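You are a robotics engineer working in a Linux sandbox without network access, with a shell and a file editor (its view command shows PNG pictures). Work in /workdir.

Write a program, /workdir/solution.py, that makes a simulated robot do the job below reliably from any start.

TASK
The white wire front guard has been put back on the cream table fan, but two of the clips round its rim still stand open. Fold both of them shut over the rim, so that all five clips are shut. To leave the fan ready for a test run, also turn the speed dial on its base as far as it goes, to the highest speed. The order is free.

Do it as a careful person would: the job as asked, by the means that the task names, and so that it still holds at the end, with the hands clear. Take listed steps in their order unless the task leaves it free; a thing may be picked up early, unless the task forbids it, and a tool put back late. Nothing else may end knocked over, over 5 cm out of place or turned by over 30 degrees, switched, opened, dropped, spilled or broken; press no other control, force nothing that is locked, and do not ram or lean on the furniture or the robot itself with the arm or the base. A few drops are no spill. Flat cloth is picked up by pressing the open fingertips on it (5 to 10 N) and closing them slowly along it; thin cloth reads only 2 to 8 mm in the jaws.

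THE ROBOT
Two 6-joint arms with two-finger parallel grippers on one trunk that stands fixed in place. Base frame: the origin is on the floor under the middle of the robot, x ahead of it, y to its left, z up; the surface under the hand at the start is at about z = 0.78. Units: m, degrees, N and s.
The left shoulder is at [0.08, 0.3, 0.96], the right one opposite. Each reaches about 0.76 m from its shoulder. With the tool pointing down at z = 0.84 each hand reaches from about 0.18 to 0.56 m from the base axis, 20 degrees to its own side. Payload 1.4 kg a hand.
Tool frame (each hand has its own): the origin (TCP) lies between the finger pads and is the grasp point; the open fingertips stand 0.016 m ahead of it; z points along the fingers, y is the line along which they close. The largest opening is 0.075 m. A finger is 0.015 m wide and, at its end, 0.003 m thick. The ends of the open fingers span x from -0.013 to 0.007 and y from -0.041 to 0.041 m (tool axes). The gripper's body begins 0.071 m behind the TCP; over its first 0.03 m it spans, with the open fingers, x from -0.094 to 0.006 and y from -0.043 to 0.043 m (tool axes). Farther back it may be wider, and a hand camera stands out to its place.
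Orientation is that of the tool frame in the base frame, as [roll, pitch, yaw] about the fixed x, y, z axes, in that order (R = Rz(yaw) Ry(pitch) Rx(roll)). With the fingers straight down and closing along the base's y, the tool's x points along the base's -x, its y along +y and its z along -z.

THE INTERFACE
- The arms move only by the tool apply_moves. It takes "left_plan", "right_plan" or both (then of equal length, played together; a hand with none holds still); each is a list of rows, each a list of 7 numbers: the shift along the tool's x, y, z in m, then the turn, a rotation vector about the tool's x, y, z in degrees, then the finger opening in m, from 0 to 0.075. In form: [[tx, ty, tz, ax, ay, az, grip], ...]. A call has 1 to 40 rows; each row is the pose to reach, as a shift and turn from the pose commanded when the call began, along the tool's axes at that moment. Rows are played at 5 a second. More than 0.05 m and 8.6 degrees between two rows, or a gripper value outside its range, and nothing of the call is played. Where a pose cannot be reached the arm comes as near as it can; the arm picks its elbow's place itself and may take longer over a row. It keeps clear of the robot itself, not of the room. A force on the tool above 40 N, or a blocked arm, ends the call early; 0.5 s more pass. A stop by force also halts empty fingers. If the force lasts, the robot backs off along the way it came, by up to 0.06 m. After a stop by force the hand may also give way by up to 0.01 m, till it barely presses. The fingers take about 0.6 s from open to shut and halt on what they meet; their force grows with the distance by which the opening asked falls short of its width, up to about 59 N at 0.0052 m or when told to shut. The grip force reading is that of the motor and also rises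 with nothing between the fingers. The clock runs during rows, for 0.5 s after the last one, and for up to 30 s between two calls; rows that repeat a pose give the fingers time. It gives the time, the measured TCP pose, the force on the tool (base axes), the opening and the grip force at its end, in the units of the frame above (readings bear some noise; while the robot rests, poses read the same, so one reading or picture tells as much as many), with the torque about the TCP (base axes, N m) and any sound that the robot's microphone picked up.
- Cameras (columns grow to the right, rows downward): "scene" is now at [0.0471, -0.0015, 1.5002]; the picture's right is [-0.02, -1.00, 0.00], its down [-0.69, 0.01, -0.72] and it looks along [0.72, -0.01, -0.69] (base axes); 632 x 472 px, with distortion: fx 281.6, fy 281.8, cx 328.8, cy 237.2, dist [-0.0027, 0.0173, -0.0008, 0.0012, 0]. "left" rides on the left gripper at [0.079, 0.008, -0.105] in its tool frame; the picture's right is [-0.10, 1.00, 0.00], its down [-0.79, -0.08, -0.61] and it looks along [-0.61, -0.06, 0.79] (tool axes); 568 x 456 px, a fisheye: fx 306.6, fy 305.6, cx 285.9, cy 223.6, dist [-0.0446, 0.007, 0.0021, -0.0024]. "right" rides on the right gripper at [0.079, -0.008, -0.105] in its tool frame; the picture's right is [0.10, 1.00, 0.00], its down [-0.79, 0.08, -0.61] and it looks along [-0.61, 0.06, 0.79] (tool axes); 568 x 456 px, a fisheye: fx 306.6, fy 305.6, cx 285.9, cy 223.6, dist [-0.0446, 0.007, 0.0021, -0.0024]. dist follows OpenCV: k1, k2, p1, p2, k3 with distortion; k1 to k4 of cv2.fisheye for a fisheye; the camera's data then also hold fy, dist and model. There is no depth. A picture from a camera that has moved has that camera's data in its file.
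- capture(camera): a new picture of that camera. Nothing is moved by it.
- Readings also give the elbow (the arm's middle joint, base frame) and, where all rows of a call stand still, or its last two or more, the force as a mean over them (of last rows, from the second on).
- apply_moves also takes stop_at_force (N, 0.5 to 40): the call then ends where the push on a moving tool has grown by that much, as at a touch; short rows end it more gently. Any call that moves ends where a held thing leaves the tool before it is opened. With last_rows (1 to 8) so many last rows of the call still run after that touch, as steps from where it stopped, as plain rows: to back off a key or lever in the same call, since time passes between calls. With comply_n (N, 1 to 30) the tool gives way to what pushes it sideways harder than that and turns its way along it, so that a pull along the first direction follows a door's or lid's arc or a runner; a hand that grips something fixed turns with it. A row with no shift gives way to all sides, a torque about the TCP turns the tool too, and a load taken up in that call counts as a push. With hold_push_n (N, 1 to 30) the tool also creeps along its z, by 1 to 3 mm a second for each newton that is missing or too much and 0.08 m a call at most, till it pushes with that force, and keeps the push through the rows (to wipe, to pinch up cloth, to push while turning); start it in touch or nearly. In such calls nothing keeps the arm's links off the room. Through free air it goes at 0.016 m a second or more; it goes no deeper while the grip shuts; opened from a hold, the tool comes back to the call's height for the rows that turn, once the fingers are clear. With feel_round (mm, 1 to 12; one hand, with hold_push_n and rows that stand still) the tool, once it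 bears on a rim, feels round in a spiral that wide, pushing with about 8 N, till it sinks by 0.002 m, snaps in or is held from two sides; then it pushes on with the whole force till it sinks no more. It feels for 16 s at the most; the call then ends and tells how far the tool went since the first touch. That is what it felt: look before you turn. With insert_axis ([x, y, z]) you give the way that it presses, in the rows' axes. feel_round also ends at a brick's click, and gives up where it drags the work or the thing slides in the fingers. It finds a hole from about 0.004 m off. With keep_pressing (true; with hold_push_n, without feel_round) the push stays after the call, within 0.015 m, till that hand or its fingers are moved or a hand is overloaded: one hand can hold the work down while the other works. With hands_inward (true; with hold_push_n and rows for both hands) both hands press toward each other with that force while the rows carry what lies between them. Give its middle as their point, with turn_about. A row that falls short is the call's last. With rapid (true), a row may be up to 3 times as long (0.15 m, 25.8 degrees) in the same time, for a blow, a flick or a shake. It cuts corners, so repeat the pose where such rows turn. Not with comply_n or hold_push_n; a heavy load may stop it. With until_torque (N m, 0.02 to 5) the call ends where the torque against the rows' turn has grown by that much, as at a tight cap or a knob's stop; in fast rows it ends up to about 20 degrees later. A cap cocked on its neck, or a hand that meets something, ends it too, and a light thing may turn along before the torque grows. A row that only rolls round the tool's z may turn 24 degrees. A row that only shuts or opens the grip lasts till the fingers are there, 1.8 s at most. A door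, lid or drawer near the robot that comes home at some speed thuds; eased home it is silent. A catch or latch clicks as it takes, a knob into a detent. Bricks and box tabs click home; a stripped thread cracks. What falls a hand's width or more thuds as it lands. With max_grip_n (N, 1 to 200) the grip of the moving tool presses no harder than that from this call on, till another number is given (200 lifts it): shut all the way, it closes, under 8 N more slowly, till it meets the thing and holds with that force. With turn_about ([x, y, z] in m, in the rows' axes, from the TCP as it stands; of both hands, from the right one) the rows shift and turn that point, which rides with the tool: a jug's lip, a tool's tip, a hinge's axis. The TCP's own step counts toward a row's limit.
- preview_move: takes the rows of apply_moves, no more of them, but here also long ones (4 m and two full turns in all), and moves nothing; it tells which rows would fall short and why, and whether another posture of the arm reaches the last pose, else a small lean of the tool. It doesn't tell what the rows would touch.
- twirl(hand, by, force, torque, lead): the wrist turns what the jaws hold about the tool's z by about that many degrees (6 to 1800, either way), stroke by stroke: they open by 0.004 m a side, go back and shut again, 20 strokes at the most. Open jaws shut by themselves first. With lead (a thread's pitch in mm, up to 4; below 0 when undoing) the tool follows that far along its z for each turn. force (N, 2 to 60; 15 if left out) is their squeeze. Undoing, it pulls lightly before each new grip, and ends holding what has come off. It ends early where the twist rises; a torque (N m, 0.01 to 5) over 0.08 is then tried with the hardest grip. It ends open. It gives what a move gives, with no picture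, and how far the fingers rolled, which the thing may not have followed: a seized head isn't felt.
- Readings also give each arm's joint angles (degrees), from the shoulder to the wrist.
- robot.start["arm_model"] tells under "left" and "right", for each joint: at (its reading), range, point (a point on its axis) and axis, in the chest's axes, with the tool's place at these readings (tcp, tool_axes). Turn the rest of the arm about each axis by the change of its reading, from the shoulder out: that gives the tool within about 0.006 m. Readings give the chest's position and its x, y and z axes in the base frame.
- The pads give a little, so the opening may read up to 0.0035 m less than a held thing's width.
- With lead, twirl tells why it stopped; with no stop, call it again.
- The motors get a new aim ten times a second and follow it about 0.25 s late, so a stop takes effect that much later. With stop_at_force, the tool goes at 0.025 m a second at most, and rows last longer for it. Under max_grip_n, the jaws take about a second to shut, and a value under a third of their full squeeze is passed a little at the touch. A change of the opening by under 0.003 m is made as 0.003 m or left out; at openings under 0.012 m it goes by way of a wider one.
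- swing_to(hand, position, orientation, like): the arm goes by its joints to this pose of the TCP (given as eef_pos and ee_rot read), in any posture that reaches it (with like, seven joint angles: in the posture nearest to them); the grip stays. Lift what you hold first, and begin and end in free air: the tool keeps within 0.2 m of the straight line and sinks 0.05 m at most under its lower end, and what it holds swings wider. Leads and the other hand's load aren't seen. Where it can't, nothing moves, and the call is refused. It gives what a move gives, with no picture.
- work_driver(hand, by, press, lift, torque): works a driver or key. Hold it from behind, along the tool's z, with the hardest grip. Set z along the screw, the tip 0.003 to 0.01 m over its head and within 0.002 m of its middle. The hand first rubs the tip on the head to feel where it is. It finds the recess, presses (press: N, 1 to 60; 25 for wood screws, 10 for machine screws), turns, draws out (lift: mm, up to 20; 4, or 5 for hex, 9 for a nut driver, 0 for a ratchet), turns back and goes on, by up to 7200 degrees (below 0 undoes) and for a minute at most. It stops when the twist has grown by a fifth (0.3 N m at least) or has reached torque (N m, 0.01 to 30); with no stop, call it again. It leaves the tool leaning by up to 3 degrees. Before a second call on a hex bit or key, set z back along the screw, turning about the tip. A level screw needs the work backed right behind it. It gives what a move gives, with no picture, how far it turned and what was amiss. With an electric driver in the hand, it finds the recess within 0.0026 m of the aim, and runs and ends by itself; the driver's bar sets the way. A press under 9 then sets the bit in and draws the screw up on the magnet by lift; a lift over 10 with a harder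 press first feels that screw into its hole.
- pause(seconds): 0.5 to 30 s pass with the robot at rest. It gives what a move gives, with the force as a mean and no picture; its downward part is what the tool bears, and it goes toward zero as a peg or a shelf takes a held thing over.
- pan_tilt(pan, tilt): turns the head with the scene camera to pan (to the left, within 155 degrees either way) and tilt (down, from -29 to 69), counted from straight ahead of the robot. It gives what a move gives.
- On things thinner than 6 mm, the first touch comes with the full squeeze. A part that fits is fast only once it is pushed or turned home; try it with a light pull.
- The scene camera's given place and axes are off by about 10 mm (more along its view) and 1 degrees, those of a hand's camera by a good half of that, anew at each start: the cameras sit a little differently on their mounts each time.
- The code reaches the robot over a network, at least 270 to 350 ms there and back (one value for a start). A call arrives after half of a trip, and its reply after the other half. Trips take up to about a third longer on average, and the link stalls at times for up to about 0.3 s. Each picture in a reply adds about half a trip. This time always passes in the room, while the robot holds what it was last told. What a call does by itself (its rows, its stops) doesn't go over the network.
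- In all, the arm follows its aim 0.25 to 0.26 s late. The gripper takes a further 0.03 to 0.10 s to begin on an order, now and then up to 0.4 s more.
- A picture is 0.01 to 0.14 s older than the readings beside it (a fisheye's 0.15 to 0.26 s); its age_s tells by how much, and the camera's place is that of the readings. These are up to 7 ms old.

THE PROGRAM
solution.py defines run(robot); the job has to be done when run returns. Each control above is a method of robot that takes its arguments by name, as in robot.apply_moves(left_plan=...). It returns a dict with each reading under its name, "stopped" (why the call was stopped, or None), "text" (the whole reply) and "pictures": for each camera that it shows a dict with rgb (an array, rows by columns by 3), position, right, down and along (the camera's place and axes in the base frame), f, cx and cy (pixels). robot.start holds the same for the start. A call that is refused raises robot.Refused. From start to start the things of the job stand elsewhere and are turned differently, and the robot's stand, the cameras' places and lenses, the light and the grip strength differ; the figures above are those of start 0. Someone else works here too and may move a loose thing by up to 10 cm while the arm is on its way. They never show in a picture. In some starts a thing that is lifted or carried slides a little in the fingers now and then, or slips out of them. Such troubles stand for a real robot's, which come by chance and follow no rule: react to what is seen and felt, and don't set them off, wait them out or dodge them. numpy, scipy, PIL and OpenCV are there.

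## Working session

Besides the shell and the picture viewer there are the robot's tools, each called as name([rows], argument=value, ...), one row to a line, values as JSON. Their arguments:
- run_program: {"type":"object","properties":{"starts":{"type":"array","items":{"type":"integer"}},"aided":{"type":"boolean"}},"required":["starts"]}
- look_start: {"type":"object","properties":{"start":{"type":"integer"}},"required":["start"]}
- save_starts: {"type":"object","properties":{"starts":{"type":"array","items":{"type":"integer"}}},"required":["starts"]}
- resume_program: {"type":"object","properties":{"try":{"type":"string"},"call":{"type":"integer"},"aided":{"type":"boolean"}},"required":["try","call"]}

Start 0 reads:
clock: 0.0
left_eef_pos: [0.398, 0.2992, 0.8853]
left_ee_rot: [179.6, 0.3, 179.4]
left_wrist_force: [-0.1, 0.6, 0.2]
left_wrist_torque: [-0.01, -0.03, 0.01]
left_finger_gap: 0.0751
left_gripper_force: 0.0
left_joint angles: [0.3, 26.7, 0.0, 93.2, 59.8, 90.4, -0.2]
left_elbow: [0.199, 0.2992, 1.196]
right_eef_pos: [0.3969, -0.3014, 0.8842]
right_ee_rot: [-179.7, 0.0, -179.8]
right_wrist_force: [-0.6, 0.4, -0.1]
right_wrist_torque: [-0.02, 0.02, 0.02]
right_finger_gap: 0.0751
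right_gripper_force: 0.0
right_joint angles: [-0.1, 26.8, 0.0, 93.4, 59.8, 90.3, -0.3]
right_elbow: [0.199, -0.3001, 1.1959]
chest position: [-0.0, -0.0, 0.9599]
chest axes: [[1.0, 0.0, 0.0], [0.0, 1.0, 0.0], [0.0, 0.0, 1.0]]
head pan, tilt: [-0.9, 43.9]
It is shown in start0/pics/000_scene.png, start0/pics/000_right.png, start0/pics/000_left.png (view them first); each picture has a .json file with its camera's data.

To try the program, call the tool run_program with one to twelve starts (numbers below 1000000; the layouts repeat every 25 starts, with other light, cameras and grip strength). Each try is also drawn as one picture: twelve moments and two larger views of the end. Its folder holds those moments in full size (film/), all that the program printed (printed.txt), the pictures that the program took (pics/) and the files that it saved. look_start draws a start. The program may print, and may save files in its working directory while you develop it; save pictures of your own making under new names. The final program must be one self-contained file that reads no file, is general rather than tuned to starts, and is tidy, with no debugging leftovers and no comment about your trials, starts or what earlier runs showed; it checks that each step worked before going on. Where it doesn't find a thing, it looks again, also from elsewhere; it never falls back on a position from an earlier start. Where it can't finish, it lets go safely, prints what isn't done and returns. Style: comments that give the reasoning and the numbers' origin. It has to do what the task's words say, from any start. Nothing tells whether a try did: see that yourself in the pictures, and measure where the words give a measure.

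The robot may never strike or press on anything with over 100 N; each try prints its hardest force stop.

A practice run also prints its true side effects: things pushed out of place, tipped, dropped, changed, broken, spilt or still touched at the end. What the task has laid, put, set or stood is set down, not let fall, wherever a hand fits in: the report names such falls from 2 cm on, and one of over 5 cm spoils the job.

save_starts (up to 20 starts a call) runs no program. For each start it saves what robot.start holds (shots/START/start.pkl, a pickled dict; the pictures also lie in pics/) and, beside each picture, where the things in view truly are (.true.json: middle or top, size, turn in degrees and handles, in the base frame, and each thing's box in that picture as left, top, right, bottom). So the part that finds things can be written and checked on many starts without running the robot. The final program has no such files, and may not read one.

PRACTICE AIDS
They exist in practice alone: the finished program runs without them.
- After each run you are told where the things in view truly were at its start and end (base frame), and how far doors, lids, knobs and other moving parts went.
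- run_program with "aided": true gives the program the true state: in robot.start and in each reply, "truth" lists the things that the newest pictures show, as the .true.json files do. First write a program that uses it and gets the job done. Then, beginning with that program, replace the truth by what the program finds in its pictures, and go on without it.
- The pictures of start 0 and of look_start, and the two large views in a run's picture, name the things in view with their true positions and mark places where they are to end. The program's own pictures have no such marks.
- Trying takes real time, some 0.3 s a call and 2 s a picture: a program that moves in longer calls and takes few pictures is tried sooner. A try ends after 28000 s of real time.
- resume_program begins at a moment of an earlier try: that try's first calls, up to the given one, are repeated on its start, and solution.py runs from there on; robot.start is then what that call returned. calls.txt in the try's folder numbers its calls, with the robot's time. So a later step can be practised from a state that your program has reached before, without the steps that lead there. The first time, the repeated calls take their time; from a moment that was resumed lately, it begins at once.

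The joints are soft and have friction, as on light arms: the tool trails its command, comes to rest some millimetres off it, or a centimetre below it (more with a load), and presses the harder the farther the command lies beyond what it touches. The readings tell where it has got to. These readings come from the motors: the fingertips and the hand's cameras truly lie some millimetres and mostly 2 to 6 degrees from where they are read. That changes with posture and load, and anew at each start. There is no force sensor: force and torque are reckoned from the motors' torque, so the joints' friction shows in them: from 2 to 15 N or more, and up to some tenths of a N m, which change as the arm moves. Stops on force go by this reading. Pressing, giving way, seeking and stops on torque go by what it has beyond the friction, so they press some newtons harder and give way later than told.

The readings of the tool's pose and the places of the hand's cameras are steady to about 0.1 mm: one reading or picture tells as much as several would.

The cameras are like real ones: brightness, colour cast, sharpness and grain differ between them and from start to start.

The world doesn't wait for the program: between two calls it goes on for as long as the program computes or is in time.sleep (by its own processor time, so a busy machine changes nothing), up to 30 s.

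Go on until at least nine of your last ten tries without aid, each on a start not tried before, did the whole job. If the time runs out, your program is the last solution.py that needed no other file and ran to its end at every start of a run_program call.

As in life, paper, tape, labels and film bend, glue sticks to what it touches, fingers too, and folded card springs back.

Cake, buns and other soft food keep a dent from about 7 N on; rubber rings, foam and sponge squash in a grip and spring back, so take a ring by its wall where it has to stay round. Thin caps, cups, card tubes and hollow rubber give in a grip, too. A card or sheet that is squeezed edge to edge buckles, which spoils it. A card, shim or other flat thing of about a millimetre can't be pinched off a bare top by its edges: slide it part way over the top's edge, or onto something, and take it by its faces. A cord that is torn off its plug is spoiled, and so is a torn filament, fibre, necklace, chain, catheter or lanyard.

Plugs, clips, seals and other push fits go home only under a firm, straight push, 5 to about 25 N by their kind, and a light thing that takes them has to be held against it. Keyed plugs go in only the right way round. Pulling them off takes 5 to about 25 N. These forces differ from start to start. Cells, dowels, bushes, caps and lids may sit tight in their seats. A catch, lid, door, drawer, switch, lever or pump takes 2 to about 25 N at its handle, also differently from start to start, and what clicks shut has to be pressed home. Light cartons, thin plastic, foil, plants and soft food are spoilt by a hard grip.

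```bash
cd /workdir; ls -laR . | head -50; cat start0/pics/*.json; nproc; free -g; python3 -c "import cv2, scipy, numpy; print(cv2.__version__, scipy.__version__, numpy.__version__)"; pip list 2>/dev/null
```

```text
.:
total 16
drwxr-xr-x  4 agent agent 4096 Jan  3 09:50 .
drwxr-xr-x 22 root  root  4096 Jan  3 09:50 ..
drwxr-xr-x  2 agent agent 4096 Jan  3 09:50 pics
drwxr-xr-x  3 agent agent 4096 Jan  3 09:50 start0

./pics:
total 8
drwxr-xr-x 2 agent agent 4096 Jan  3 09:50 .
drwxr-xr-x 4 agent agent 4096 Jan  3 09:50 ..

./start0:
total 12
drwxr-xr-x 3 agent agent 4096 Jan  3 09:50 .
drwxr-xr-x 4 agent agent 4096 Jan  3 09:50 ..
drwxr-xr-x 2 agent agent 4096 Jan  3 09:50 pics

./start0/pics:
total 1180
drwxr-xr-x 2 agent agent   4096 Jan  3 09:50 .
drwxr-xr-x 3 agent agent   4096 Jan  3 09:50 ..
-rw-r--r-- 1 agent agent    273 Jan  1  1970 000_left.json
-rw-r--r-- 1 agent agent 398069 Jan  1  1970 000_left.png
-rw-r--r-- 1 agent agent    275 Jan  1  1970 000_right.json
-rw-r--r-- 1 agent agent 363041 Jan  1  1970 000_right.png
-rw-r--r-- 1 agent agent    278 Jan  1  1970 000_scene.json
-rw-r--r-- 1 agent agent 418151 Jan  1  1970 000_scene.png
{"position": [0.3183, 0.3075, 0.9887], "right": [0.108, 0.9941, 0.0069], "down": [0.7825, -0.0894, 0.6163], "along": [0.6132, -0.0611, -0.7875], "f": 306.6, "cx": 285.9, "cy": 223.6, "fy": 305.6, "dist": [-0.0446, 0.007, 0.0021, -0.0024], "model": "fisheye", "age_s": 0.23}{"position": [0.3183, -0.3095, 0.9891], "right": [-0.1012, 0.9948, -0.0045], "down": [0.7862, 0.0828, 0.6124], "along": [0.6096, 0.0585, -0.7905], "f": 306.6, "cx": 285.9, "cy": 223.6, "fy": 305.6, "dist": [-0.0446, 0.007, 0.0021, -0.0024], "model": "fisheye", "age_s": 0.22}{"position": [0.0471, -0.0015, 1.5002], "right": [-0.0163, -0.9999, 0.0], "down": [-0.6935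, 0.0113, -0.7204], "along": [0.7203, -0.0118, -0.6936], "f": 281.6, "cx": 328.8, "cy": 237.2, "fy": 281.8, "dist": [-0.0027, 0.0173, -0.0008, 0.0012, 0], "model": "radial", "age_s": 0.03}2
               total        used        free      shared  buff/cache   available
Mem:               3           0           3           0           0           3
Swap:              0           0           0
4.12.0 1.16.1 2.3.5
```

View /workdir/start0/pics/000_scene.png

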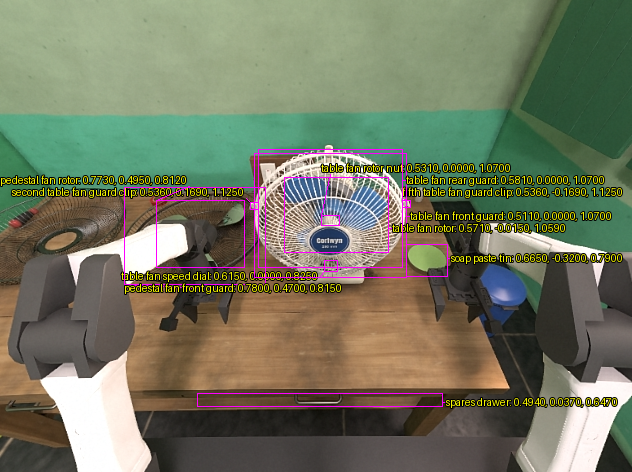

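View /workdir/start0/pics/000_right.png

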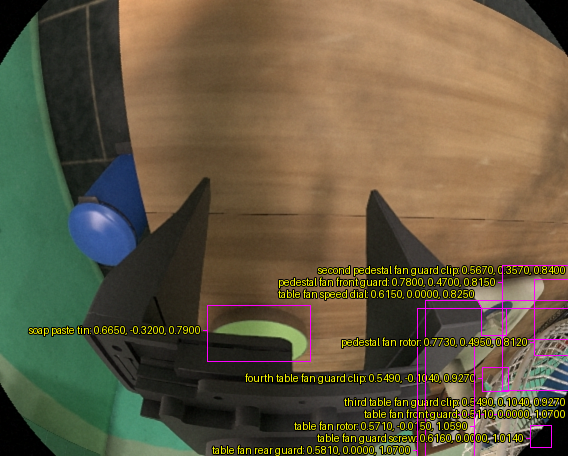

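View /workdir/start0/pics/000_left.png

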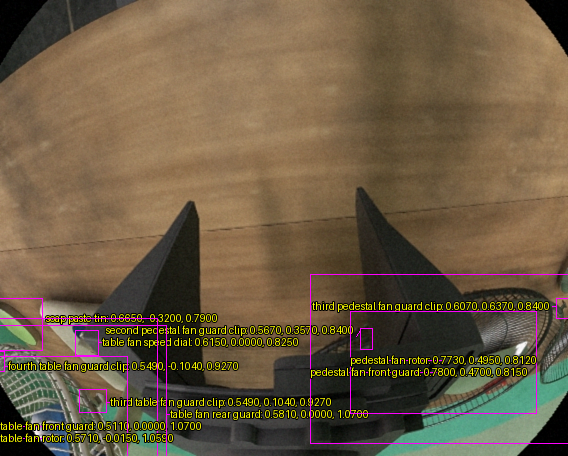

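save_starts(starts=[0,1,2,3,4,5,6,7,8,9,10,11])

```text
shots/0: start.pkl, pics/000_scene.true.json, pics/000_right.true.json, pics/000_left.true.json
shots/1: start.pkl, pics/000_scene.true.json, pics/000_right.true.json, pics/000_left.true.json
shots/2: start.pkl, pics/000_scene.true.json, pics/000_right.true.json, pics/000_left.true.json
shots/3: start.pkl, pics/000_scene.true.json, pics/000_right.true.json, pics/000_left.true.json
shots/4: start.pkl, pics/000_scene.true.json, pics/000_right.true.json, pics/000_left.true.json
shots/5: start.pkl, pics/000_scene.true.json, pics/000_right.true.json, pics/000_left.true.json
shots/6: start.pkl, pics/000_scene.true.json, pics/000_right.true.json, pics/000_left.true.json
shots/7: start.pkl, pics/000_scene.true.json, pics/000_right.true.json, pics/000_left.true.json
shots/8: start.pkl, pics/000_scene.true.json, pics/000_right.true.json, pics/000_left.true.json
shots/9: start.pkl, pics/000_scene.true.json, pics/000_right.true.json, pics/000_left.true.json
shots/10: start.pkl, pics/000_scene.true.json, pics/000_right.true.json, pics/000_left.true.json
shots/11: start.pkl, pics/000_scene.true.json, pics/000_right.true.json, pics/000_left.true.json
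```

```bash
cd /workdir; cat shots/0/pics/000_scene.true.json; echo; python3 -c "
import pickle
d=pickle.load(open('shots/0/start.pkl','rb'))
for k,v in d.items():
    if k=='pictures':
        for c,p in v.items(): print(c,{a:(b if a!='rgb' else b.shape) for a,b in p.items()})
    else: print(k,repr(v))
"; ls -R shots/0
```

```text
{"time_s": 0.0, "things": [{"name": "second table fan guard clip", "centre": [0.536, 0.169, 1.125], "handles": [[0.532, 0.173, 1.126]], "moves": "turns", "axis": [0.0, -0.31, 0.95], "pivot": [0.542, 0.164, 1.123], "now": 100.0, "shut_open": [0.0, 100.0], "box": [250, 202, 258, 209]}, {"name": "fifth table fan guard clip", "centre": [0.536, -0.169, 1.125], "handles": [[0.532, -0.173, 1.126]], "moves": "turns", "axis": [0.0, -0.31, -0.95], "pivot": [0.542, -0.164, 1.123], "now": 100.0, "shut_open": [0.0, 100.0], "box": [402, 200, 410, 207]}, {"name": "table fan speed dial", "centre": [0.615, 0.0, 0.825], "handles": [[0.615, 0.0, 0.831]], "moves": "turns", "axis": [0.0, 0.0, -1.0], "pivot": [0.615, 0.0, 0.82], "now": 0.0, "shut_open": [0.0, 120.0], "box": [324, 260, 337, 271]}, {"name": "second pedestal fan guard clip", "centre": [0.567, 0.357, 0.84], "handles": [[0.564, 0.355, 0.836]], "moves": "turns", "axis": [0.47, -0.88, 0.0], "pivot": [0.573, 0.359, 0.846], "now": 100.0, "shut_open": [0.0, 100.0]}, {"name": "third table fan guard clip", "centre": [0.549, 0.104, 0.927], "handles": [[0.553, 0.106, 0.924]], "moves": "turns", "axis": [0.0, 0.81, 0.59], "pivot": [0.542, 0.101, 0.931], "now": 0.0, "shut_open": [0.0, 100.0]}, {"name": "fourth table fan guard clip", "centre": [0.549, -0.104, 0.927], "handles": [[0.553, -0.106, 0.924]], "moves": "turns", "axis": [0.0, 0.81, -0.59], "pivot": [0.542, -0.101, 0.931], "now": 0.0, "shut_open": [0.0, 100.0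]}, {"name": "soap paste tin", "centre": [0.665, -0.32, 0.79], "size": [0.126, 0.126, 0.02], "yaw": 0.0, "tilt": 0, "foot_top_z": [0.78, 0.8], "box": [406, 244, 447, 276]}, {"name": "table fan front guard", "centre": [0.511, 0.0, 1.07], "size": [0.351, 0.351, 0.069], "yaw": -90.0, "tilt": 90, "foot_top_z": [0.895, 1.245], "box": [254, 153, 406, 277]}, {"name": "spares drawer", "centre": [0.494, 0.037, 0.647], "handles": [[0.269, 0.037, 0.675]], "moves": "slides", "axis": [-1.0, 0.0, 0.0], "now": 0.0, "shut_open": [0.0, 0.36], "box": [197, 393, 442, 406]}, {"name": "table fan rotor nut", "centre": [0.531, 0.0, 1.07], "size": [0.041, 0.041, 0.028], "yaw": -90.0, "tilt": 90, "foot_top_z": [1.049, 1.09], "box": [321, 215, 339, 225]}, {"name": "table fan guard screw", "centre": [0.616, 0.0, 1.014], "size": [0.014, 0.014, 0.018], "yaw": -90.0, "tilt": 90, "foot_top_z": [1.007, 1.021]}, {"name": "table fan rotor", "centre": [0.571, -0.015, 1.059], "size": [0.24, 0.243, 0.052], "yaw": -90.0, "tilt": 90, "foot_top_z": [0.937, 1.18], "box": [284, 177, 388, 252]}, {"name": "third pedestal fan guard clip", "centre": [0.607, 0.637, 0.84], "handles": [[0.604, 0.64, 0.836]], "moves": "turns", "axis": [-0.69, -0.72, 0.0], "pivot": [0.611, 0.633, 0.846], "now": 100.0, "shut_open": [0.0, 100.0]}, {"name": "table fan rear guard", "centre": [0.581, 0.0, 1.07], "size": [0.351, 0.351, 0.074], "yaw": -90.0, "tilt": 90, "foot_top_z": [0.895, 1.245], "box": [258, 149, 402, 267]}, {"name": "pedestal fan rotor", "centre": [0.773, 0.495, 0.812], "size": [0.361, 0.353, 0.052], "yaw": -174.0, "tilt": 0, "foot_top_z": [0.785, 0.839], "box": [156, 200, 244, 267]}, {"name": "pedestal fan front guard", "centre": [0.78, 0.47, 0.815], "size": [0.477, 0.477, 0.069], "yaw": 10.0, "tilt": 180, "foot_top_z": [0.78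, 0.849], "box": [124, 187, 265, 284]}]}
stopped None
text 'clock: 0.0\nleft_eef_pos: [0.398, 0.2992, 0.8853]\nleft_ee_rot: [179.6, 0.3, 179.4]\nleft_wrist_force: [-0.1, 0.6, 0.2]\nleft_wrist_torque: [-0.01, -0.03, 0.01]\nleft_finger_gap: 0.0751\nleft_gripper_force: 0.0\nleft_joint angles: [0.3, 26.7, 0.0, 93.2, 59.8, 90.4, -0.2]\nleft_elbow: [0.199, 0.2992, 1.196]\nright_eef_pos: [0.3969, -0.3014, 0.8842]\nright_ee_rot: [-179.7, 0.0, -179.8]\nright_wrist_force: [-0.6, 0.4, -0.1]\nright_wrist_torque: [-0.02, 0.02, 0.02]\nright_finger_gap: 0.0751\nright_gripper_force: 0.0\nright_joint angles: [-0.1, 26.8, 0.0, 93.4, 59.8, 90.3, -0.3]\nright_elbow: [0.199, -0.3001, 1.1959]\nchest position: [-0.0, -0.0, 0.9599]\nchest axes: [[1.0, 0.0, 0.0], [0.0, 1.0, 0.0], [0.0, 0.0, 1.0]]\nhead pan, tilt: [-0.9, 43.9]'
clock 0.0
left_eef_pos [0.398, 0.2992, 0.8853]
left_ee_rot [179.6, 0.3, 179.4]
left_wrist_force [-0.1, 0.6, 0.2]
left_wrist_torque [-0.01, -0.03, 0.01]
left_finger_gap 0.0751
left_gripper_force 0.0
left_joint angles [0.3, 26.7, 0.0, 93.2, 59.8, 90.4, -0.2]
left_elbow [0.199, 0.2992, 1.196]
right_eef_pos [0.3969, -0.3014, 0.8842]
right_ee_rot [-179.7, 0.0, -179.8]
right_wrist_force [-0.6, 0.4, -0.1]
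right_wrist_torque [-0.02, 0.02, 0.02]
right_finger_gap 0.0751
right_gripper_force 0.0
right_joint angles [-0.1, 26.8, 0.0, 93.4, 59.8, 90.3, -0.3]
right_elbow [0.199, -0.3001, 1.1959]
chest position [-0.0, -0.0, 0.9599]
chest axes [[1.0, 0.0, 0.0], [0.0, 1.0, 0.0], [0.0, 0.0, 1.0]]
head pan, tilt [-0.9, 43.9]
scene {'position': array([ 4.7100e-02, -1.5000e-03,  1.5002e+00]), 'right': array([-0.0163, -0.9999,  0.    ]), 'down': array([-0.6935,  0.0113, -0.7204]), 'along': array([ 0.7203, -0.0118, -0.6936]), 'f': 281.6, 'cx': 328.8, 'cy': 237.2, 'fy': 281.8, 'dist': array([-0.0027,  0.0173, -0.0008,  0.0012,  0.    ]), 'model': 'radial', 'age_s': 0.03, 'rgb': (472, 632, 3)}
right {'position': array([ 0.3183, -0.3095,  0.9891]), 'right': array([-0.1012,  0.9948, -0.0045]), 'down': array([0.7862, 0.0828, 0.6124]), 'along': array([ 0.6096,  0.0585, -0.7905]), 'f': 306.6, 'cx': 285.9, 'cy': 223.6, 'fy': 305.6, 'dist': array([-0.0446,  0.007 ,  0.0021, -0.0024]), 'model': 'fisheye', 'age_s': 0.22, 'rgb': (456, 568, 3)}
left {'position': array([0.3183, 0.3075, 0.9887]), 'right': array([0.108 , 0.9941, 0.0069]), 'down': array([ 0.7825, -0.0894,  0.6163]), 'along': array([ 0.6132, -0.0611, -0.7875]), 'f': 306.6, 'cx': 285.9, 'cy': 223.6, 'fy': 305.6, 'dist': array([-0.0446,  0.007 ,  0.0021, -0.0024]), 'model': 'fisheye', 'age_s': 0.23, 'rgb': (456, 568, 3)}
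arm_model {'left': {'at': [0.34, 26.69, 0.0, 93.19, 59.81, 90.38, -0.24], 'range': [[-148.0, 173.0], [-88.0, 118.0], [0.0, 0.0], [2.0, 175.0], [-88.0, 88.0], [2.0, 178.0], [-118.0, 118.0]], 'point': [[0.06, 0.3, -0.0409], [0.08, 0.2999, 0.0], [0.08, 0.2999, 0.0], [0.1986, 0.2992, 0.2359], [0.4409, 0.2977, 0.1659], [0.4808, 0.2975, 0.0921], [0.4415, 0.298, 0.0566]], 'axis': [[0.0, 0.0, -1.0], [0.0059, 1.0, 0.0], [0.0, 0.0, 0.0], [0.0059, 1.0, 0.0], [0.0059, 1.0, 0.0], [1.0, -0.0059, 0.0054], [-0.0054, -0.0066, 1.0]], 'slides': [False, False, False, False, False, False, False], 'tcp': [0.3982, 0.2993, -0.0747], 'tool_axes': [[-0.9999, 0.0102, -0.0054], [0.0101, 0.9999, 0.0067], [0.0054, 0.0066, -1.0]]}, 'right': {'at': [-0.08, 26.8, 0.0, 93.36, 59.84, 90.25, -0.32], 'range': [[-148.0, 173.0], [-88.0, 118.0], [0.0, 0.0], [2.0, 175.0], [-88.0, 88.0], [2.0, 178.0], [-118.0, 118.0]], 'point': [[0.06, -0.3, -0.0409], [0.08, -0.3, 0.0], [0.08, -0.3, 0.0], [0.199, -0.3002, 0.2357], [0.441, -0.3005, 0.1645], [0.4805, -0.3006, 0.0905], [0.441, -0.3007, 0.0552]], 'axis': [[0.0, 0.0, 1.0], [0.0015, 1.0, 0.0], [0.0, 0.0, 0.0], [0.0015, 1.0, 0.0], [0.0015, 1.0, 0.0], [-1.0, 0.0015, -0.0001], [0.0001, -0.0044, -1.0]], 'slides': [False, False, False, False, False, False, False], 'tcp': [0.397, -0.3015, -0.0758], 'tool_axes': [[-1.0, -0.0042, -0.0001], [-0.0042, 1.0, -0.0044], [0.0001, -0.0044, -1.0]]}}
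shots/0:
pics
start.pkl

shots/0/pics:
000_left.json
000_left.png
000_left.true.json
000_right.json
000_right.png
000_right.true.json
000_scene.json
000_scene.png
000_scene.true.json
```

save_starts(starts=[12,13,14])

```text
shots/12: start.pkl, pics/000_scene.true.json, pics/000_right.true.json, pics/000_left.true.json
shots/13: start.pkl, pics/000_scene.true.json, pics/000_right.true.json, pics/000_left.true.json
shots/14: start.pkl, pics/000_scene.true.json, pics/000_right.true.json, pics/000_left.true.json
```

```bash
cd /workdir; cat > summ.py <<'E'
import json,pickle,sys,glob
import numpy as np
from PIL import Image
S=sorted(int(s.split('/')[1]) for s in glob.glob('shots/*'))
for s in S:
    d=pickle.load(open(f'shots/{s}/start.pkl','rb'))
    print('==',s,d['left_eef_pos'],d['right_eef_pos'],d['head pan, tilt'],d['chest position'],d['pictures']['scene']['rgb'].shape,d['pictures']['scene']['f'],d['pictures']['left']['f'])
    T={}
    for c in ['scene','left','right']:
        for t in json.load(open(f'shots/{s}/pics/000_{c}.true.json'))['things']: T[t['name']]=t
    for n,t in sorted(T.items()):
        if 'table fan' in n and ('clip' in n or 'dial' in n or 'front' in n):
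            print('  ',n,{k:v for k,v in t.items() if k not in('name','box','moves','foot_top_z','size')})
E
python3 summ.py
```

```text
== 0 [0.398, 0.2992, 0.8853] [0.3969, -0.3014, 0.8842] [-0.9, 43.9] [-0.0, -0.0, 0.9599] (472, 632, 3) 281.6 306.6
   fifth table fan guard clip {'centre': [0.536, -0.169, 1.125], 'handles': [[0.532, -0.173, 1.126]], 'axis': [0.0, -0.31, -0.95], 'pivot': [0.542, -0.164, 1.123], 'now': 100.0, 'shut_open': [0.0, 100.0]}
   fourth table fan guard clip {'centre': [0.549, -0.104, 0.927], 'handles': [[0.553, -0.106, 0.924]], 'axis': [0.0, 0.81, -0.59], 'pivot': [0.542, -0.101, 0.931], 'now': 0.0, 'shut_open': [0.0, 100.0]}
   second table fan guard clip {'centre': [0.536, 0.169, 1.125], 'handles': [[0.532, 0.173, 1.126]], 'axis': [0.0, -0.31, 0.95], 'pivot': [0.542, 0.164, 1.123], 'now': 100.0, 'shut_open': [0.0, 100.0]}
   table fan front guard {'centre': [0.511, 0.0, 1.07], 'yaw': -90.0, 'tilt': 90}
   table fan speed dial {'centre': [0.615, 0.0, 0.825], 'handles': [[0.615, 0.0, 0.831]], 'axis': [0.0, 0.0, -1.0], 'pivot': [0.615, 0.0, 0.82], 'now': 0.0, 'shut_open': [0.0, 120.0]}
   third table fan guard clip {'centre': [0.549, 0.104, 0.927], 'handles': [[0.553, 0.106, 0.924]], 'axis': [0.0, 0.81, 0.59], 'pivot': [0.542, 0.101, 0.931], 'now': 0.0, 'shut_open': [0.0, 100.0]}
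== 1 [0.3933, 0.301, 0.8876] [0.3966, -0.3009, 0.8841] [-2.3, 46.0] [-0.0, -0.0001, 0.96] (472, 632, 3) 336.5 306.6
   fifth table fan guard clip {'centre': [0.586, -0.169, 1.125], 'handles': [[0.582, -0.173, 1.126]], 'axis': [0.0, -0.31, -0.95], 'pivot': [0.592, -0.164, 1.123], 'now': 100.0, 'shut_open': [0.0, 100.0]}
   fourth table fan guard clip {'centre': [0.599, -0.104, 0.927], 'handles': [[0.603, -0.106, 0.924]], 'axis': [0.0, 0.81, -0.59], 'pivot': [0.592, -0.101, 0.931], 'now': 0.0, 'shut_open': [0.0, 100.0]}
   second table fan guard clip {'centre': [0.586, 0.169, 1.125], 'handles': [[0.582, 0.173, 1.126]], 'axis': [0.0, -0.31, 0.95], 'pivot': [0.592, 0.164, 1.123], 'now': 100.0, 'shut_open': [0.0, 100.0]}
   table fan front guard {'centre': [0.561, 0.0, 1.07], 'yaw': -90.0, 'tilt': 90}
   table fan speed dial {'centre': [0.665, 0.0, 0.825], 'handles': [[0.665, 0.0, 0.831]], 'axis': [0.0, 0.0, -1.0], 'pivot': [0.665, 0.0, 0.82], 'now': 0.0, 'shut_open': [0.0, 120.0]}
   third table fan guard clip {'centre': [0.599, 0.104, 0.927], 'handles': [[0.603, 0.106, 0.924]], 'axis': [0.0, 0.81, 0.59], 'pivot': [0.592, 0.101, 0.931], 'now': 0.0, 'shut_open': [0.0, 100.0]}
== 2 [0.3982, 0.3011, 0.8854] [0.3976, -0.3005, 0.8842] [13.0, 32.6] [-0.0, -0.0002, 0.96] (472, 632, 3) 255.6 306.6
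   fifth table fan guard clip {'centre': [0.586, -0.169, 1.125], 'handles': [[0.582, -0.173, 1.126]], 'axis': [0.0, -0.31, -0.95], 'pivot': [0.592, -0.164, 1.123], 'now': 100.0, 'shut_open': [0.0, 100.0]}
   fourth table fan guard clip {'centre': [0.599, -0.104, 0.927], 'handles': [[0.603, -0.106, 0.924]], 'axis': [0.0, 0.81, -0.59], 'pivot': [0.592, -0.101, 0.931], 'now': 0.0, 'shut_open': [0.0, 100.0]}
   second table fan guard clip {'centre': [0.586, 0.169, 1.125], 'handles': [[0.582, 0.173, 1.126]], 'axis': [0.0, -0.31, 0.95], 'pivot': [0.592, 0.164, 1.123], 'now': 100.0, 'shut_open': [0.0, 100.0]}
   table fan front guard {'centre': [0.561, 0.0, 1.07], 'yaw': -90.0, 'tilt': 90}
   table fan speed dial {'centre': [0.665, 0.0, 0.825], 'handles': [[0.665, 0.0, 0.831]], 'axis': [0.0, 0.0, -1.0], 'pivot': [0.665, 0.0, 0.82], 'now': 0.0, 'shut_open': [0.0, 120.0]}
   third table fan guard clip {'centre': [0.599, 0.104, 0.927], 'handles': [[0.603, 0.106, 0.924]], 'axis': [0.0, 0.81, 0.59], 'pivot': [0.592, 0.101, 0.931], 'now': 0.0, 'shut_open': [0.0, 100.0]}
== 3 [0.3976, 0.303, 0.885] [0.3991, -0.3014, 0.8842] [5.0, 52.3] [0.0, 0.0001, 0.96] (472, 632, 3) 250.4 306.6
   fifth table fan guard clip {'centre': [0.586, -0.219, 1.125], 'handles': [[0.582, -0.223, 1.126]], 'axis': [0.0, -0.31, -0.95], 'pivot': [0.592, -0.214, 1.123], 'now': 100.0, 'shut_open': [0.0, 100.0]}
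   fourth table fan guard clip {'centre': [0.599, -0.154, 0.927], 'handles': [[0.603, -0.156, 0.924]], 'axis': [0.0, 0.81, -0.59], 'pivot': [0.592, -0.151, 0.931], 'now': 0.0, 'shut_open': [0.0, 100.0]}
   second table fan guard clip {'centre': [0.586, 0.119, 1.125], 'handles': [[0.582, 0.123, 1.126]], 'axis': [0.0, -0.31, 0.95], 'pivot': [0.592, 0.114, 1.123], 'now': 100.0, 'shut_open': [0.0, 100.0]}
   table fan front guard {'centre': [0.561, -0.05, 1.07], 'yaw': -90.0, 'tilt': 90}
   table fan speed dial {'centre': [0.665, -0.05, 0.825], 'handles': [[0.665, -0.05, 0.831]], 'axis': [0.0, 0.0, -1.0], 'pivot': [0.665, -0.05, 0.82], 'now': 0.0, 'shut_open': [0.0, 120.0]}
   third table fan guard clip {'centre': [0.599, 0.054, 0.927], 'handles': [[0.603, 0.056, 0.924]], 'axis': [0.0, 0.81, 0.59], 'pivot': [0.592, 0.051, 0.931], 'now': 0.0, 'shut_open': [0.0, 100.0]}
== 4 [0.3978, 0.2995, 0.8837] [0.3976, -0.3012, 0.8841] [3.3, 39.7] [0.0, -0.0001, 0.96] (472, 632, 3) 259.4 306.6
   fifth table fan guard clip {'centre': [0.636, -0.169, 1.125], 'handles': [[0.632, -0.173, 1.126]], 'axis': [0.0, -0.31, -0.95], 'pivot': [0.642, -0.164, 1.123], 'now': 100.0, 'shut_open': [0.0, 100.0]}
   fourth table fan guard clip {'centre': [0.649, -0.104, 0.927], 'handles': [[0.653, -0.106, 0.924]], 'axis': [0.0, 0.81, -0.59], 'pivot': [0.642, -0.101, 0.931], 'now': 0.0, 'shut_open': [0.0, 100.0]}
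   second table fan guard clip {'centre': [0.636, 0.169, 1.125], 'handles': [[0.632, 0.173, 1.126]], 'axis': [0.0, -0.31, 0.95], 'pivot': [0.642, 0.164, 1.123], 'now': 100.0, 'shut_open': [0.0, 100.0]}
   table fan front guard {'centre': [0.611, 0.0, 1.07], 'yaw': -90.0, 'tilt': 90}
   table fan speed dial {'centre': [0.715, 0.0, 0.825], 'handles': [[0.715, 0.0, 0.831]], 'axis': [0.0, 0.0, -1.0], 'pivot': [0.715, 0.0, 0.82], 'now': 0.0, 'shut_open': [0.0, 120.0]}
   third table fan guard clip {'centre': [0.649, 0.104, 0.927], 'handles': [[0.653, 0.106, 0.924]], 'axis': [0.0, 0.81, 0.59], 'pivot': [0.642, 0.101, 0.931], 'now': 0.0, 'shut_open': [0.0, 100.0]}
== 5 [0.3971, 0.3002, 0.8849] [0.3975, -0.3009, 0.8844] [3.4, 45.9] [0.0001, -0.0001, 0.96] (472, 632, 3) 290.8 306.6
   fifth table fan guard clip {'centre': [0.586, -0.219, 1.125], 'handles': [[0.582, -0.223, 1.126]], 'axis': [0.0, -0.31, -0.95], 'pivot': [0.592, -0.214, 1.123], 'now': 100.0, 'shut_open': [0.0, 100.0]}
   fourth table fan guard clip {'centre': [0.599, -0.154, 0.927], 'handles': [[0.603, -0.156, 0.924]], 'axis': [0.0, 0.81, -0.59], 'pivot': [0.592, -0.151, 0.931], 'now': 0.0, 'shut_open': [0.0, 100.0]}
   second table fan guard clip {'centre': [0.586, 0.119, 1.125], 'handles': [[0.582, 0.123, 1.126]], 'axis': [0.0, -0.31, 0.95], 'pivot': [0.592, 0.114, 1.123], 'now': 100.0, 'shut_open': [0.0, 100.0]}
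   table fan front guard {'centre': [0.561, -0.05, 1.07], 'yaw': -90.0, 'tilt': 90}
   table fan speed dial {'centre': [0.665, -0.05, 0.825], 'handles': [[0.665, -0.05, 0.831]], 'axis': [0.0, 0.0, -1.0], 'pivot': [0.665, -0.05, 0.82], 'now': 0.0, 'shut_open': [0.0, 120.0]}
   third table fan guard clip {'centre': [0.599, 0.054, 0.927], 'handles': [[0.603, 0.056, 0.924]], 'axis': [0.0, 0.81, 0.59], 'pivot': [0.592, 0.051, 0.931], 'now': 0.0, 'shut_open': [0.0, 100.0]}
== 6 [0.3976, 0.3015, 0.8934] [0.3982, -0.2977, 0.8842] [1.3, 30.8] [-0.0, -0.0, 0.9602] (472, 632, 3) 253.9 306.6
   fifth table fan guard clip {'centre': [0.636, -0.169, 1.125], 'handles': [[0.632, -0.173, 1.126]], 'axis': [0.0, -0.31, -0.95], 'pivot': [0.642, -0.164, 1.123], 'now': 100.0, 'shut_open': [0.0, 100.0]}
   fourth table fan guard clip {'centre': [0.649, -0.104, 0.927], 'handles': [[0.653, -0.106, 0.924]], 'axis': [0.0, 0.81, -0.59], 'pivot': [0.642, -0.101, 0.931], 'now': 0.0, 'shut_open': [0.0, 100.0]}
   second table fan guard clip {'centre': [0.636, 0.169, 1.125], 'handles': [[0.632, 0.173, 1.126]], 'axis': [0.0, -0.31, 0.95], 'pivot': [0.642, 0.164, 1.123], 'now': 100.0, 'shut_open': [0.0, 100.0]}
   table fan front guard {'centre': [0.611, 0.0, 1.07], 'yaw': -90.0, 'tilt': 90}
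   table fan speed dial {'centre': [0.715, 0.0, 0.825], 'handles': [[0.715, 0.0, 0.831]], 'axis': [0.0, 0.0, -1.0], 'pivot': [0.715, 0.0, 0.82], 'now': 0.0, 'shut_open': [0.0, 120.0]}
   third table fan guard clip {'centre': [0.649, 0.104, 0.927], 'handles': [[0.653, 0.106, 0.924]], 'axis': [0.0, 0.81, 0.59], 'pivot': [0.642, 0.101, 0.931], 'now': 0.0, 'shut_open': [0.0, 100.0]}
== 7 [0.3965, 0.2996, 0.8847] [0.3969, -0.2996, 0.8838] [0.3, 43.7] [0.0002, -0.0001, 0.96] (472, 632, 3) 279.5 306.6
   fifth table fan guard clip {'centre': [0.586, -0.169, 1.125], 'handles': [[0.582, -0.173, 1.126]], 'axis': [0.0, -0.31, -0.95], 'pivot': [0.592, -0.164, 1.123], 'now': 100.0, 'shut_open': [0.0, 100.0]}
   fourth table fan guard clip {'centre': [0.599, -0.104, 0.927], 'handles': [[0.603, -0.106, 0.924]], 'axis': [0.0, 0.81, -0.59], 'pivot': [0.592, -0.101, 0.931], 'now': 0.0, 'shut_open': [0.0, 100.0]}
   second table fan guard clip {'centre': [0.586, 0.169, 1.125], 'handles': [[0.582, 0.173, 1.126]], 'axis': [0.0, -0.31, 0.95], 'pivot': [0.592, 0.164, 1.123], 'now': 100.0, 'shut_open': [0.0, 100.0]}
   table fan front guard {'centre': [0.561, 0.0, 1.07], 'yaw': -90.0, 'tilt': 90}
   table fan speed dial {'centre': [0.665, 0.0, 0.825], 'handles': [[0.665, 0.0, 0.831]], 'axis': [0.0, 0.0, -1.0], 'pivot': [0.665, 0.0, 0.82], 'now': 0.0, 'shut_open': [0.0, 120.0]}
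   third table fan guard clip {'centre': [0.599, 0.104, 0.927], 'handles': [[0.603, 0.106, 0.924]], 'axis': [0.0, 0.81, 0.59], 'pivot': [0.592, 0.101, 0.931], 'now': 0.0, 'shut_open': [0.0, 100.0]}
== 8 [0.3956, 0.3029, 0.8865] [0.3969, -0.3008, 0.8842] [1.4, 30.6] [-0.0, -0.0, 0.9598] (472, 632, 3) 273.1 306.6
   fifth table fan guard clip {'centre': [0.586, -0.169, 1.125], 'handles': [[0.582, -0.173, 1.126]], 'axis': [0.0, -0.31, -0.95], 'pivot': [0.592, -0.164, 1.123], 'now': 100.0, 'shut_open': [0.0, 100.0]}
   fourth table fan guard clip {'centre': [0.599, -0.104, 0.927], 'handles': [[0.603, -0.106, 0.924]], 'axis': [0.0, 0.81, -0.59], 'pivot': [0.592, -0.101, 0.931], 'now': 0.0, 'shut_open': [0.0, 100.0]}
   second table fan guard clip {'centre': [0.586, 0.169, 1.125], 'handles': [[0.582, 0.173, 1.126]], 'axis': [0.0, -0.31, 0.95], 'pivot': [0.592, 0.164, 1.123], 'now': 100.0, 'shut_open': [0.0, 100.0]}
   table fan front guard {'centre': [0.561, 0.0, 1.07], 'yaw': -90.0, 'tilt': 90}
   table fan speed dial {'centre': [0.665, 0.0, 0.825], 'handles': [[0.665, 0.0, 0.831]], 'axis': [0.0, 0.0, -1.0], 'pivot': [0.665, 0.0, 0.82], 'now': 0.0, 'shut_open': [0.0, 120.0]}
   third table fan guard clip {'centre': [0.599, 0.104, 0.927], 'handles': [[0.603, 0.106, 0.924]], 'axis': [0.0, 0.81, 0.59], 'pivot': [0.592, 0.101, 0.931], 'now': 0.0, 'shut_open': [0.0, 100.0]}
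== 9 [0.3964, 0.3018, 0.8839] [0.3962, -0.3008, 0.8842] [-8.4, 44.4] [-0.0001, -0.0001, 0.9601] (472, 632, 3) 334.1 306.6
   fifth table fan guard clip {'centre': [0.586, -0.169, 1.125], 'handles': [[0.582, -0.173, 1.126]], 'axis': [0.0, -0.31, -0.95], 'pivot': [0.592, -0.164, 1.123], 'now': 100.0, 'shut_open': [0.0, 100.0]}
   fourth table fan guard clip {'centre': [0.599, -0.104, 0.927], 'handles': [[0.603, -0.106, 0.924]], 'axis': [0.0, 0.81, -0.59], 'pivot': [0.592, -0.101, 0.931], 'now': 0.0, 'shut_open': [0.0, 100.0]}
   second table fan guard clip {'centre': [0.586, 0.169, 1.125], 'handles': [[0.582, 0.173, 1.126]], 'axis': [0.0, -0.31, 0.95], 'pivot': [0.592, 0.164, 1.123], 'now': 100.0, 'shut_open': [0.0, 100.0]}
   table fan front guard {'centre': [0.561, 0.0, 1.07], 'yaw': -90.0, 'tilt': 90}
   table fan speed dial {'centre': [0.665, 0.0, 0.825], 'handles': [[0.665, 0.0, 0.831]], 'axis': [0.0, 0.0, -1.0], 'pivot': [0.665, 0.0, 0.82], 'now': 0.0, 'shut_open': [0.0, 120.0]}
   third table fan guard clip {'centre': [0.599, 0.104, 0.927], 'handles': [[0.603, 0.106, 0.924]], 'axis': [0.0, 0.81, 0.59], 'pivot': [0.592, 0.101, 0.931], 'now': 0.0, 'shut_open': [0.0, 100.0]}
== 10 [0.3986, 0.3028, 0.8851] [0.3957, -0.2999, 0.8842] [10.5, 39.4] [0.0001, 0.0001, 0.9601] (472, 632, 3) 258.9 306.6
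   fifth table fan guard clip {'centre': [0.636, -0.119, 1.125], 'handles': [[0.632, -0.123, 1.126]], 'axis': [0.0, -0.31, -0.95], 'pivot': [0.642, -0.114, 1.123], 'now': 100.0, 'shut_open': [0.0, 100.0]}
   fourth table fan guard clip {'centre': [0.649, -0.054, 0.927], 'handles': [[0.653, -0.056, 0.924]], 'axis': [0.0, 0.81, -0.59], 'pivot': [0.642, -0.051, 0.931], 'now': 0.0, 'shut_open': [0.0, 100.0]}
   second table fan guard clip {'centre': [0.636, 0.219, 1.125], 'handles': [[0.632, 0.223, 1.126]], 'axis': [0.0, -0.31, 0.95], 'pivot': [0.642, 0.214, 1.123], 'now': 100.0, 'shut_open': [0.0, 100.0]}
   table fan front guard {'centre': [0.611, 0.05, 1.07], 'yaw': -90.0, 'tilt': 90}
   table fan speed dial {'centre': [0.715, 0.05, 0.825], 'handles': [[0.715, 0.05, 0.831]], 'axis': [0.0, 0.0, -1.0], 'pivot': [0.715, 0.05, 0.82], 'now': 0.0, 'shut_open': [0.0, 120.0]}
   third table fan guard clip {'centre': [0.649, 0.154, 0.927], 'handles': [[0.653, 0.156, 0.924]], 'axis': [0.0, 0.81, 0.59], 'pivot': [0.642, 0.151, 0.931], 'now': 0.0, 'shut_open': [0.0, 100.0]}
== 11 [0.3973, 0.2999, 0.8849] [0.3971, -0.301, 0.8835] [3.9, 28.5] [-0.0001, 0.0002, 0.9599] (472, 632, 3) 285.2 306.6
   fifth table fan guard clip {'centre': [0.636, -0.119, 1.125], 'handles': [[0.632, -0.123, 1.126]], 'axis': [0.0, -0.31, -0.95], 'pivot': [0.642, -0.114, 1.123], 'now': 100.0, 'shut_open': [0.0, 100.0]}
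   fourth table fan guard clip {'centre': [0.649, -0.054, 0.927], 'handles': [[0.653, -0.056, 0.924]], 'axis': [0.0, 0.81, -0.59], 'pivot': [0.642, -0.051, 0.931], 'now': 0.0, 'shut_open': [0.0, 100.0]}
   second table fan guard clip {'centre': [0.636, 0.219, 1.125], 'handles': [[0.632, 0.223, 1.126]], 'axis': [0.0, -0.31, 0.95], 'pivot': [0.642, 0.214, 1.123], 'now': 100.0, 'shut_open': [0.0, 100.0]}
   table fan front guard {'centre': [0.611, 0.05, 1.07], 'yaw': -90.0, 'tilt': 90}
   table fan speed dial {'centre': [0.715, 0.05, 0.825], 'handles': [[0.715, 0.05, 0.831]], 'axis': [0.0, 0.0, -1.0], 'pivot': [0.715, 0.05, 0.82], 'now': 0.0, 'shut_open': [0.0, 120.0]}
   third table fan guard clip {'centre': [0.649, 0.154, 0.927], 'handles': [[0.653, 0.156, 0.924]], 'axis': [0.0, 0.81, 0.59], 'pivot': [0.642, 0.151, 0.931], 'now': 0.0, 'shut_open': [0.0, 100.0]}
== 12 [0.3969, 0.2994, 0.8853] [0.3984, -0.2996, 0.8845] [4.2, 42.9] [0.0, 0.0001, 0.9601] (472, 632, 3) 244.6 306.6
   fifth table fan guard clip {'centre': [0.636, -0.169, 1.125], 'handles': [[0.632, -0.173, 1.126]], 'axis': [0.0, -0.31, -0.95], 'pivot': [0.642, -0.164, 1.123], 'now': 100.0, 'shut_open': [0.0, 100.0]}
   fourth table fan guard clip {'centre': [0.649, -0.104, 0.927], 'handles': [[0.653, -0.106, 0.924]], 'axis': [0.0, 0.81, -0.59], 'pivot': [0.642, -0.101, 0.931], 'now': 0.0, 'shut_open': [0.0, 100.0]}
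   second table fan guard clip {'centre': [0.636, 0.169, 1.125], 'handles': [[0.632, 0.173, 1.126]], 'axis': [0.0, -0.31, 0.95], 'pivot': [0.642, 0.164, 1.123], 'now': 100.0, 'shut_open': [0.0, 100.0]}
   table fan front guard {'centre': [0.611, 0.0, 1.07], 'yaw': -90.0, 'tilt': 90}
   table fan speed dial {'centre': [0.715, 0.0, 0.825], 'handles': [[0.715, 0.0, 0.831]], 'axis': [0.0, 0.0, -1.0], 'pivot': [0.715, 0.0, 0.82], 'now': 0.0, 'shut_open': [0.0, 120.0]}
   third table fan guard clip {'centre': [0.649, 0.104, 0.927], 'handles': [[0.653, 0.106, 0.924]], 'axis': [0.0, 0.81, 0.59], 'pivot': [0.642, 0.101, 0.931], 'now': 0.0, 'shut_open': [0.0, 100.0]}
== 13 [0.3983, 0.3019, 0.8852] [0.3936, -0.2969, 0.8841] [-1.1, 37.4] [-0.0, -0.0, 0.96] (472, 632, 3) 256.1 306.6
   fifth table fan guard clip {'centre': [0.586, -0.169, 1.125], 'handles': [[0.582, -0.173, 1.126]], 'axis': [0.0, -0.31, -0.95], 'pivot': [0.592, -0.164, 1.123], 'now': 100.0, 'shut_open': [0.0, 100.0]}
   fourth table fan guard clip {'centre': [0.599, -0.104, 0.927], 'handles': [[0.603, -0.106, 0.924]], 'axis': [0.0, 0.81, -0.59], 'pivot': [0.592, -0.101, 0.931], 'now': 0.0, 'shut_open': [0.0, 100.0]}
   second table fan guard clip {'centre': [0.586, 0.169, 1.125], 'handles': [[0.582, 0.173, 1.126]], 'axis': [0.0, -0.31, 0.95], 'pivot': [0.592, 0.164, 1.123], 'now': 100.0, 'shut_open': [0.0, 100.0]}
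   table fan front guard {'centre': [0.561, 0.0, 1.07], 'yaw': -90.0, 'tilt': 90}
   table fan speed dial {'centre': [0.665, 0.0, 0.825], 'handles': [[0.665, 0.0, 0.831]], 'axis': [0.0, 0.0, -1.0], 'pivot': [0.665, 0.0, 0.82], 'now': 0.0, 'shut_open': [0.0, 120.0]}
   third table fan guard clip {'centre': [0.599, 0.104, 0.927], 'handles': [[0.603, 0.106, 0.924]], 'axis': [0.0, 0.81, 0.59], 'pivot': [0.592, 0.101, 0.931], 'now': 0.0, 'shut_open': [0.0, 100.0]}
== 14 [0.3992, 0.301, 0.8855] [0.3977, -0.2974, 0.8842] [-2.3, 24.3] [0.0001, 0.0, 0.9602] (472, 632, 3) 237.4 306.6
   fifth table fan guard clip {'centre': [0.636, -0.119, 1.125], 'handles': [[0.632, -0.123, 1.126]], 'axis': [0.0, -0.31, -0.95], 'pivot': [0.642, -0.114, 1.123], 'now': 100.0, 'shut_open': [0.0, 100.0]}
   fourth table fan guard clip {'centre': [0.649, -0.054, 0.927], 'handles': [[0.653, -0.056, 0.924]], 'axis': [0.0, 0.81, -0.59], 'pivot': [0.642, -0.051, 0.931], 'now': 0.0, 'shut_open': [0.0, 100.0]}
   second table fan guard clip {'centre': [0.636, 0.219, 1.125], 'handles': [[0.632, 0.223, 1.126]], 'axis': [0.0, -0.31, 0.95], 'pivot': [0.642, 0.214, 1.123], 'now': 100.0, 'shut_open': [0.0, 100.0]}
   table fan front guard {'centre': [0.611, 0.05, 1.07], 'yaw': -90.0, 'tilt': 90}
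   table fan speed dial {'centre': [0.715, 0.05, 0.825], 'handles': [[0.715, 0.05, 0.831]], 'axis': [0.0, 0.0, -1.0], 'pivot': [0.715, 0.05, 0.82], 'now': 0.0, 'shut_open': [0.0, 120.0]}
   third table fan guard clip {'centre': [0.649, 0.154, 0.927], 'handles': [[0.653, 0.156, 0.924]], 'axis': [0.0, 0.81, 0.59], 'pivot': [0.642, 0.151, 0.931], 'now': 0.0, 'shut_open': [0.0, 100.0]}
```

```bash
cd /workdir; mkdir -p v; python3 -c "
import pickle,numpy as np
from PIL import Image
ims=[pickle.load(open(f'shots/{s}/start.pkl','rb'))['pictures']['scene']['rgb'] for s in range(15)]
g=np.vstack([np.hstack(ims[i:i+3]) for i in (0,3,6)])
Image.fromarray(g).save('v/a.png')
g=np.vstack([np.hstack(ims[i:i+3]) for i in (9,12)])
Image.fromarray(g).save('v/b.png')
Image.fromarray(ims[1][100:340,200:440]).resize((1200,1200),Image.BICUBIC).save('v/c.png')
"
```

```text
(no output)
```

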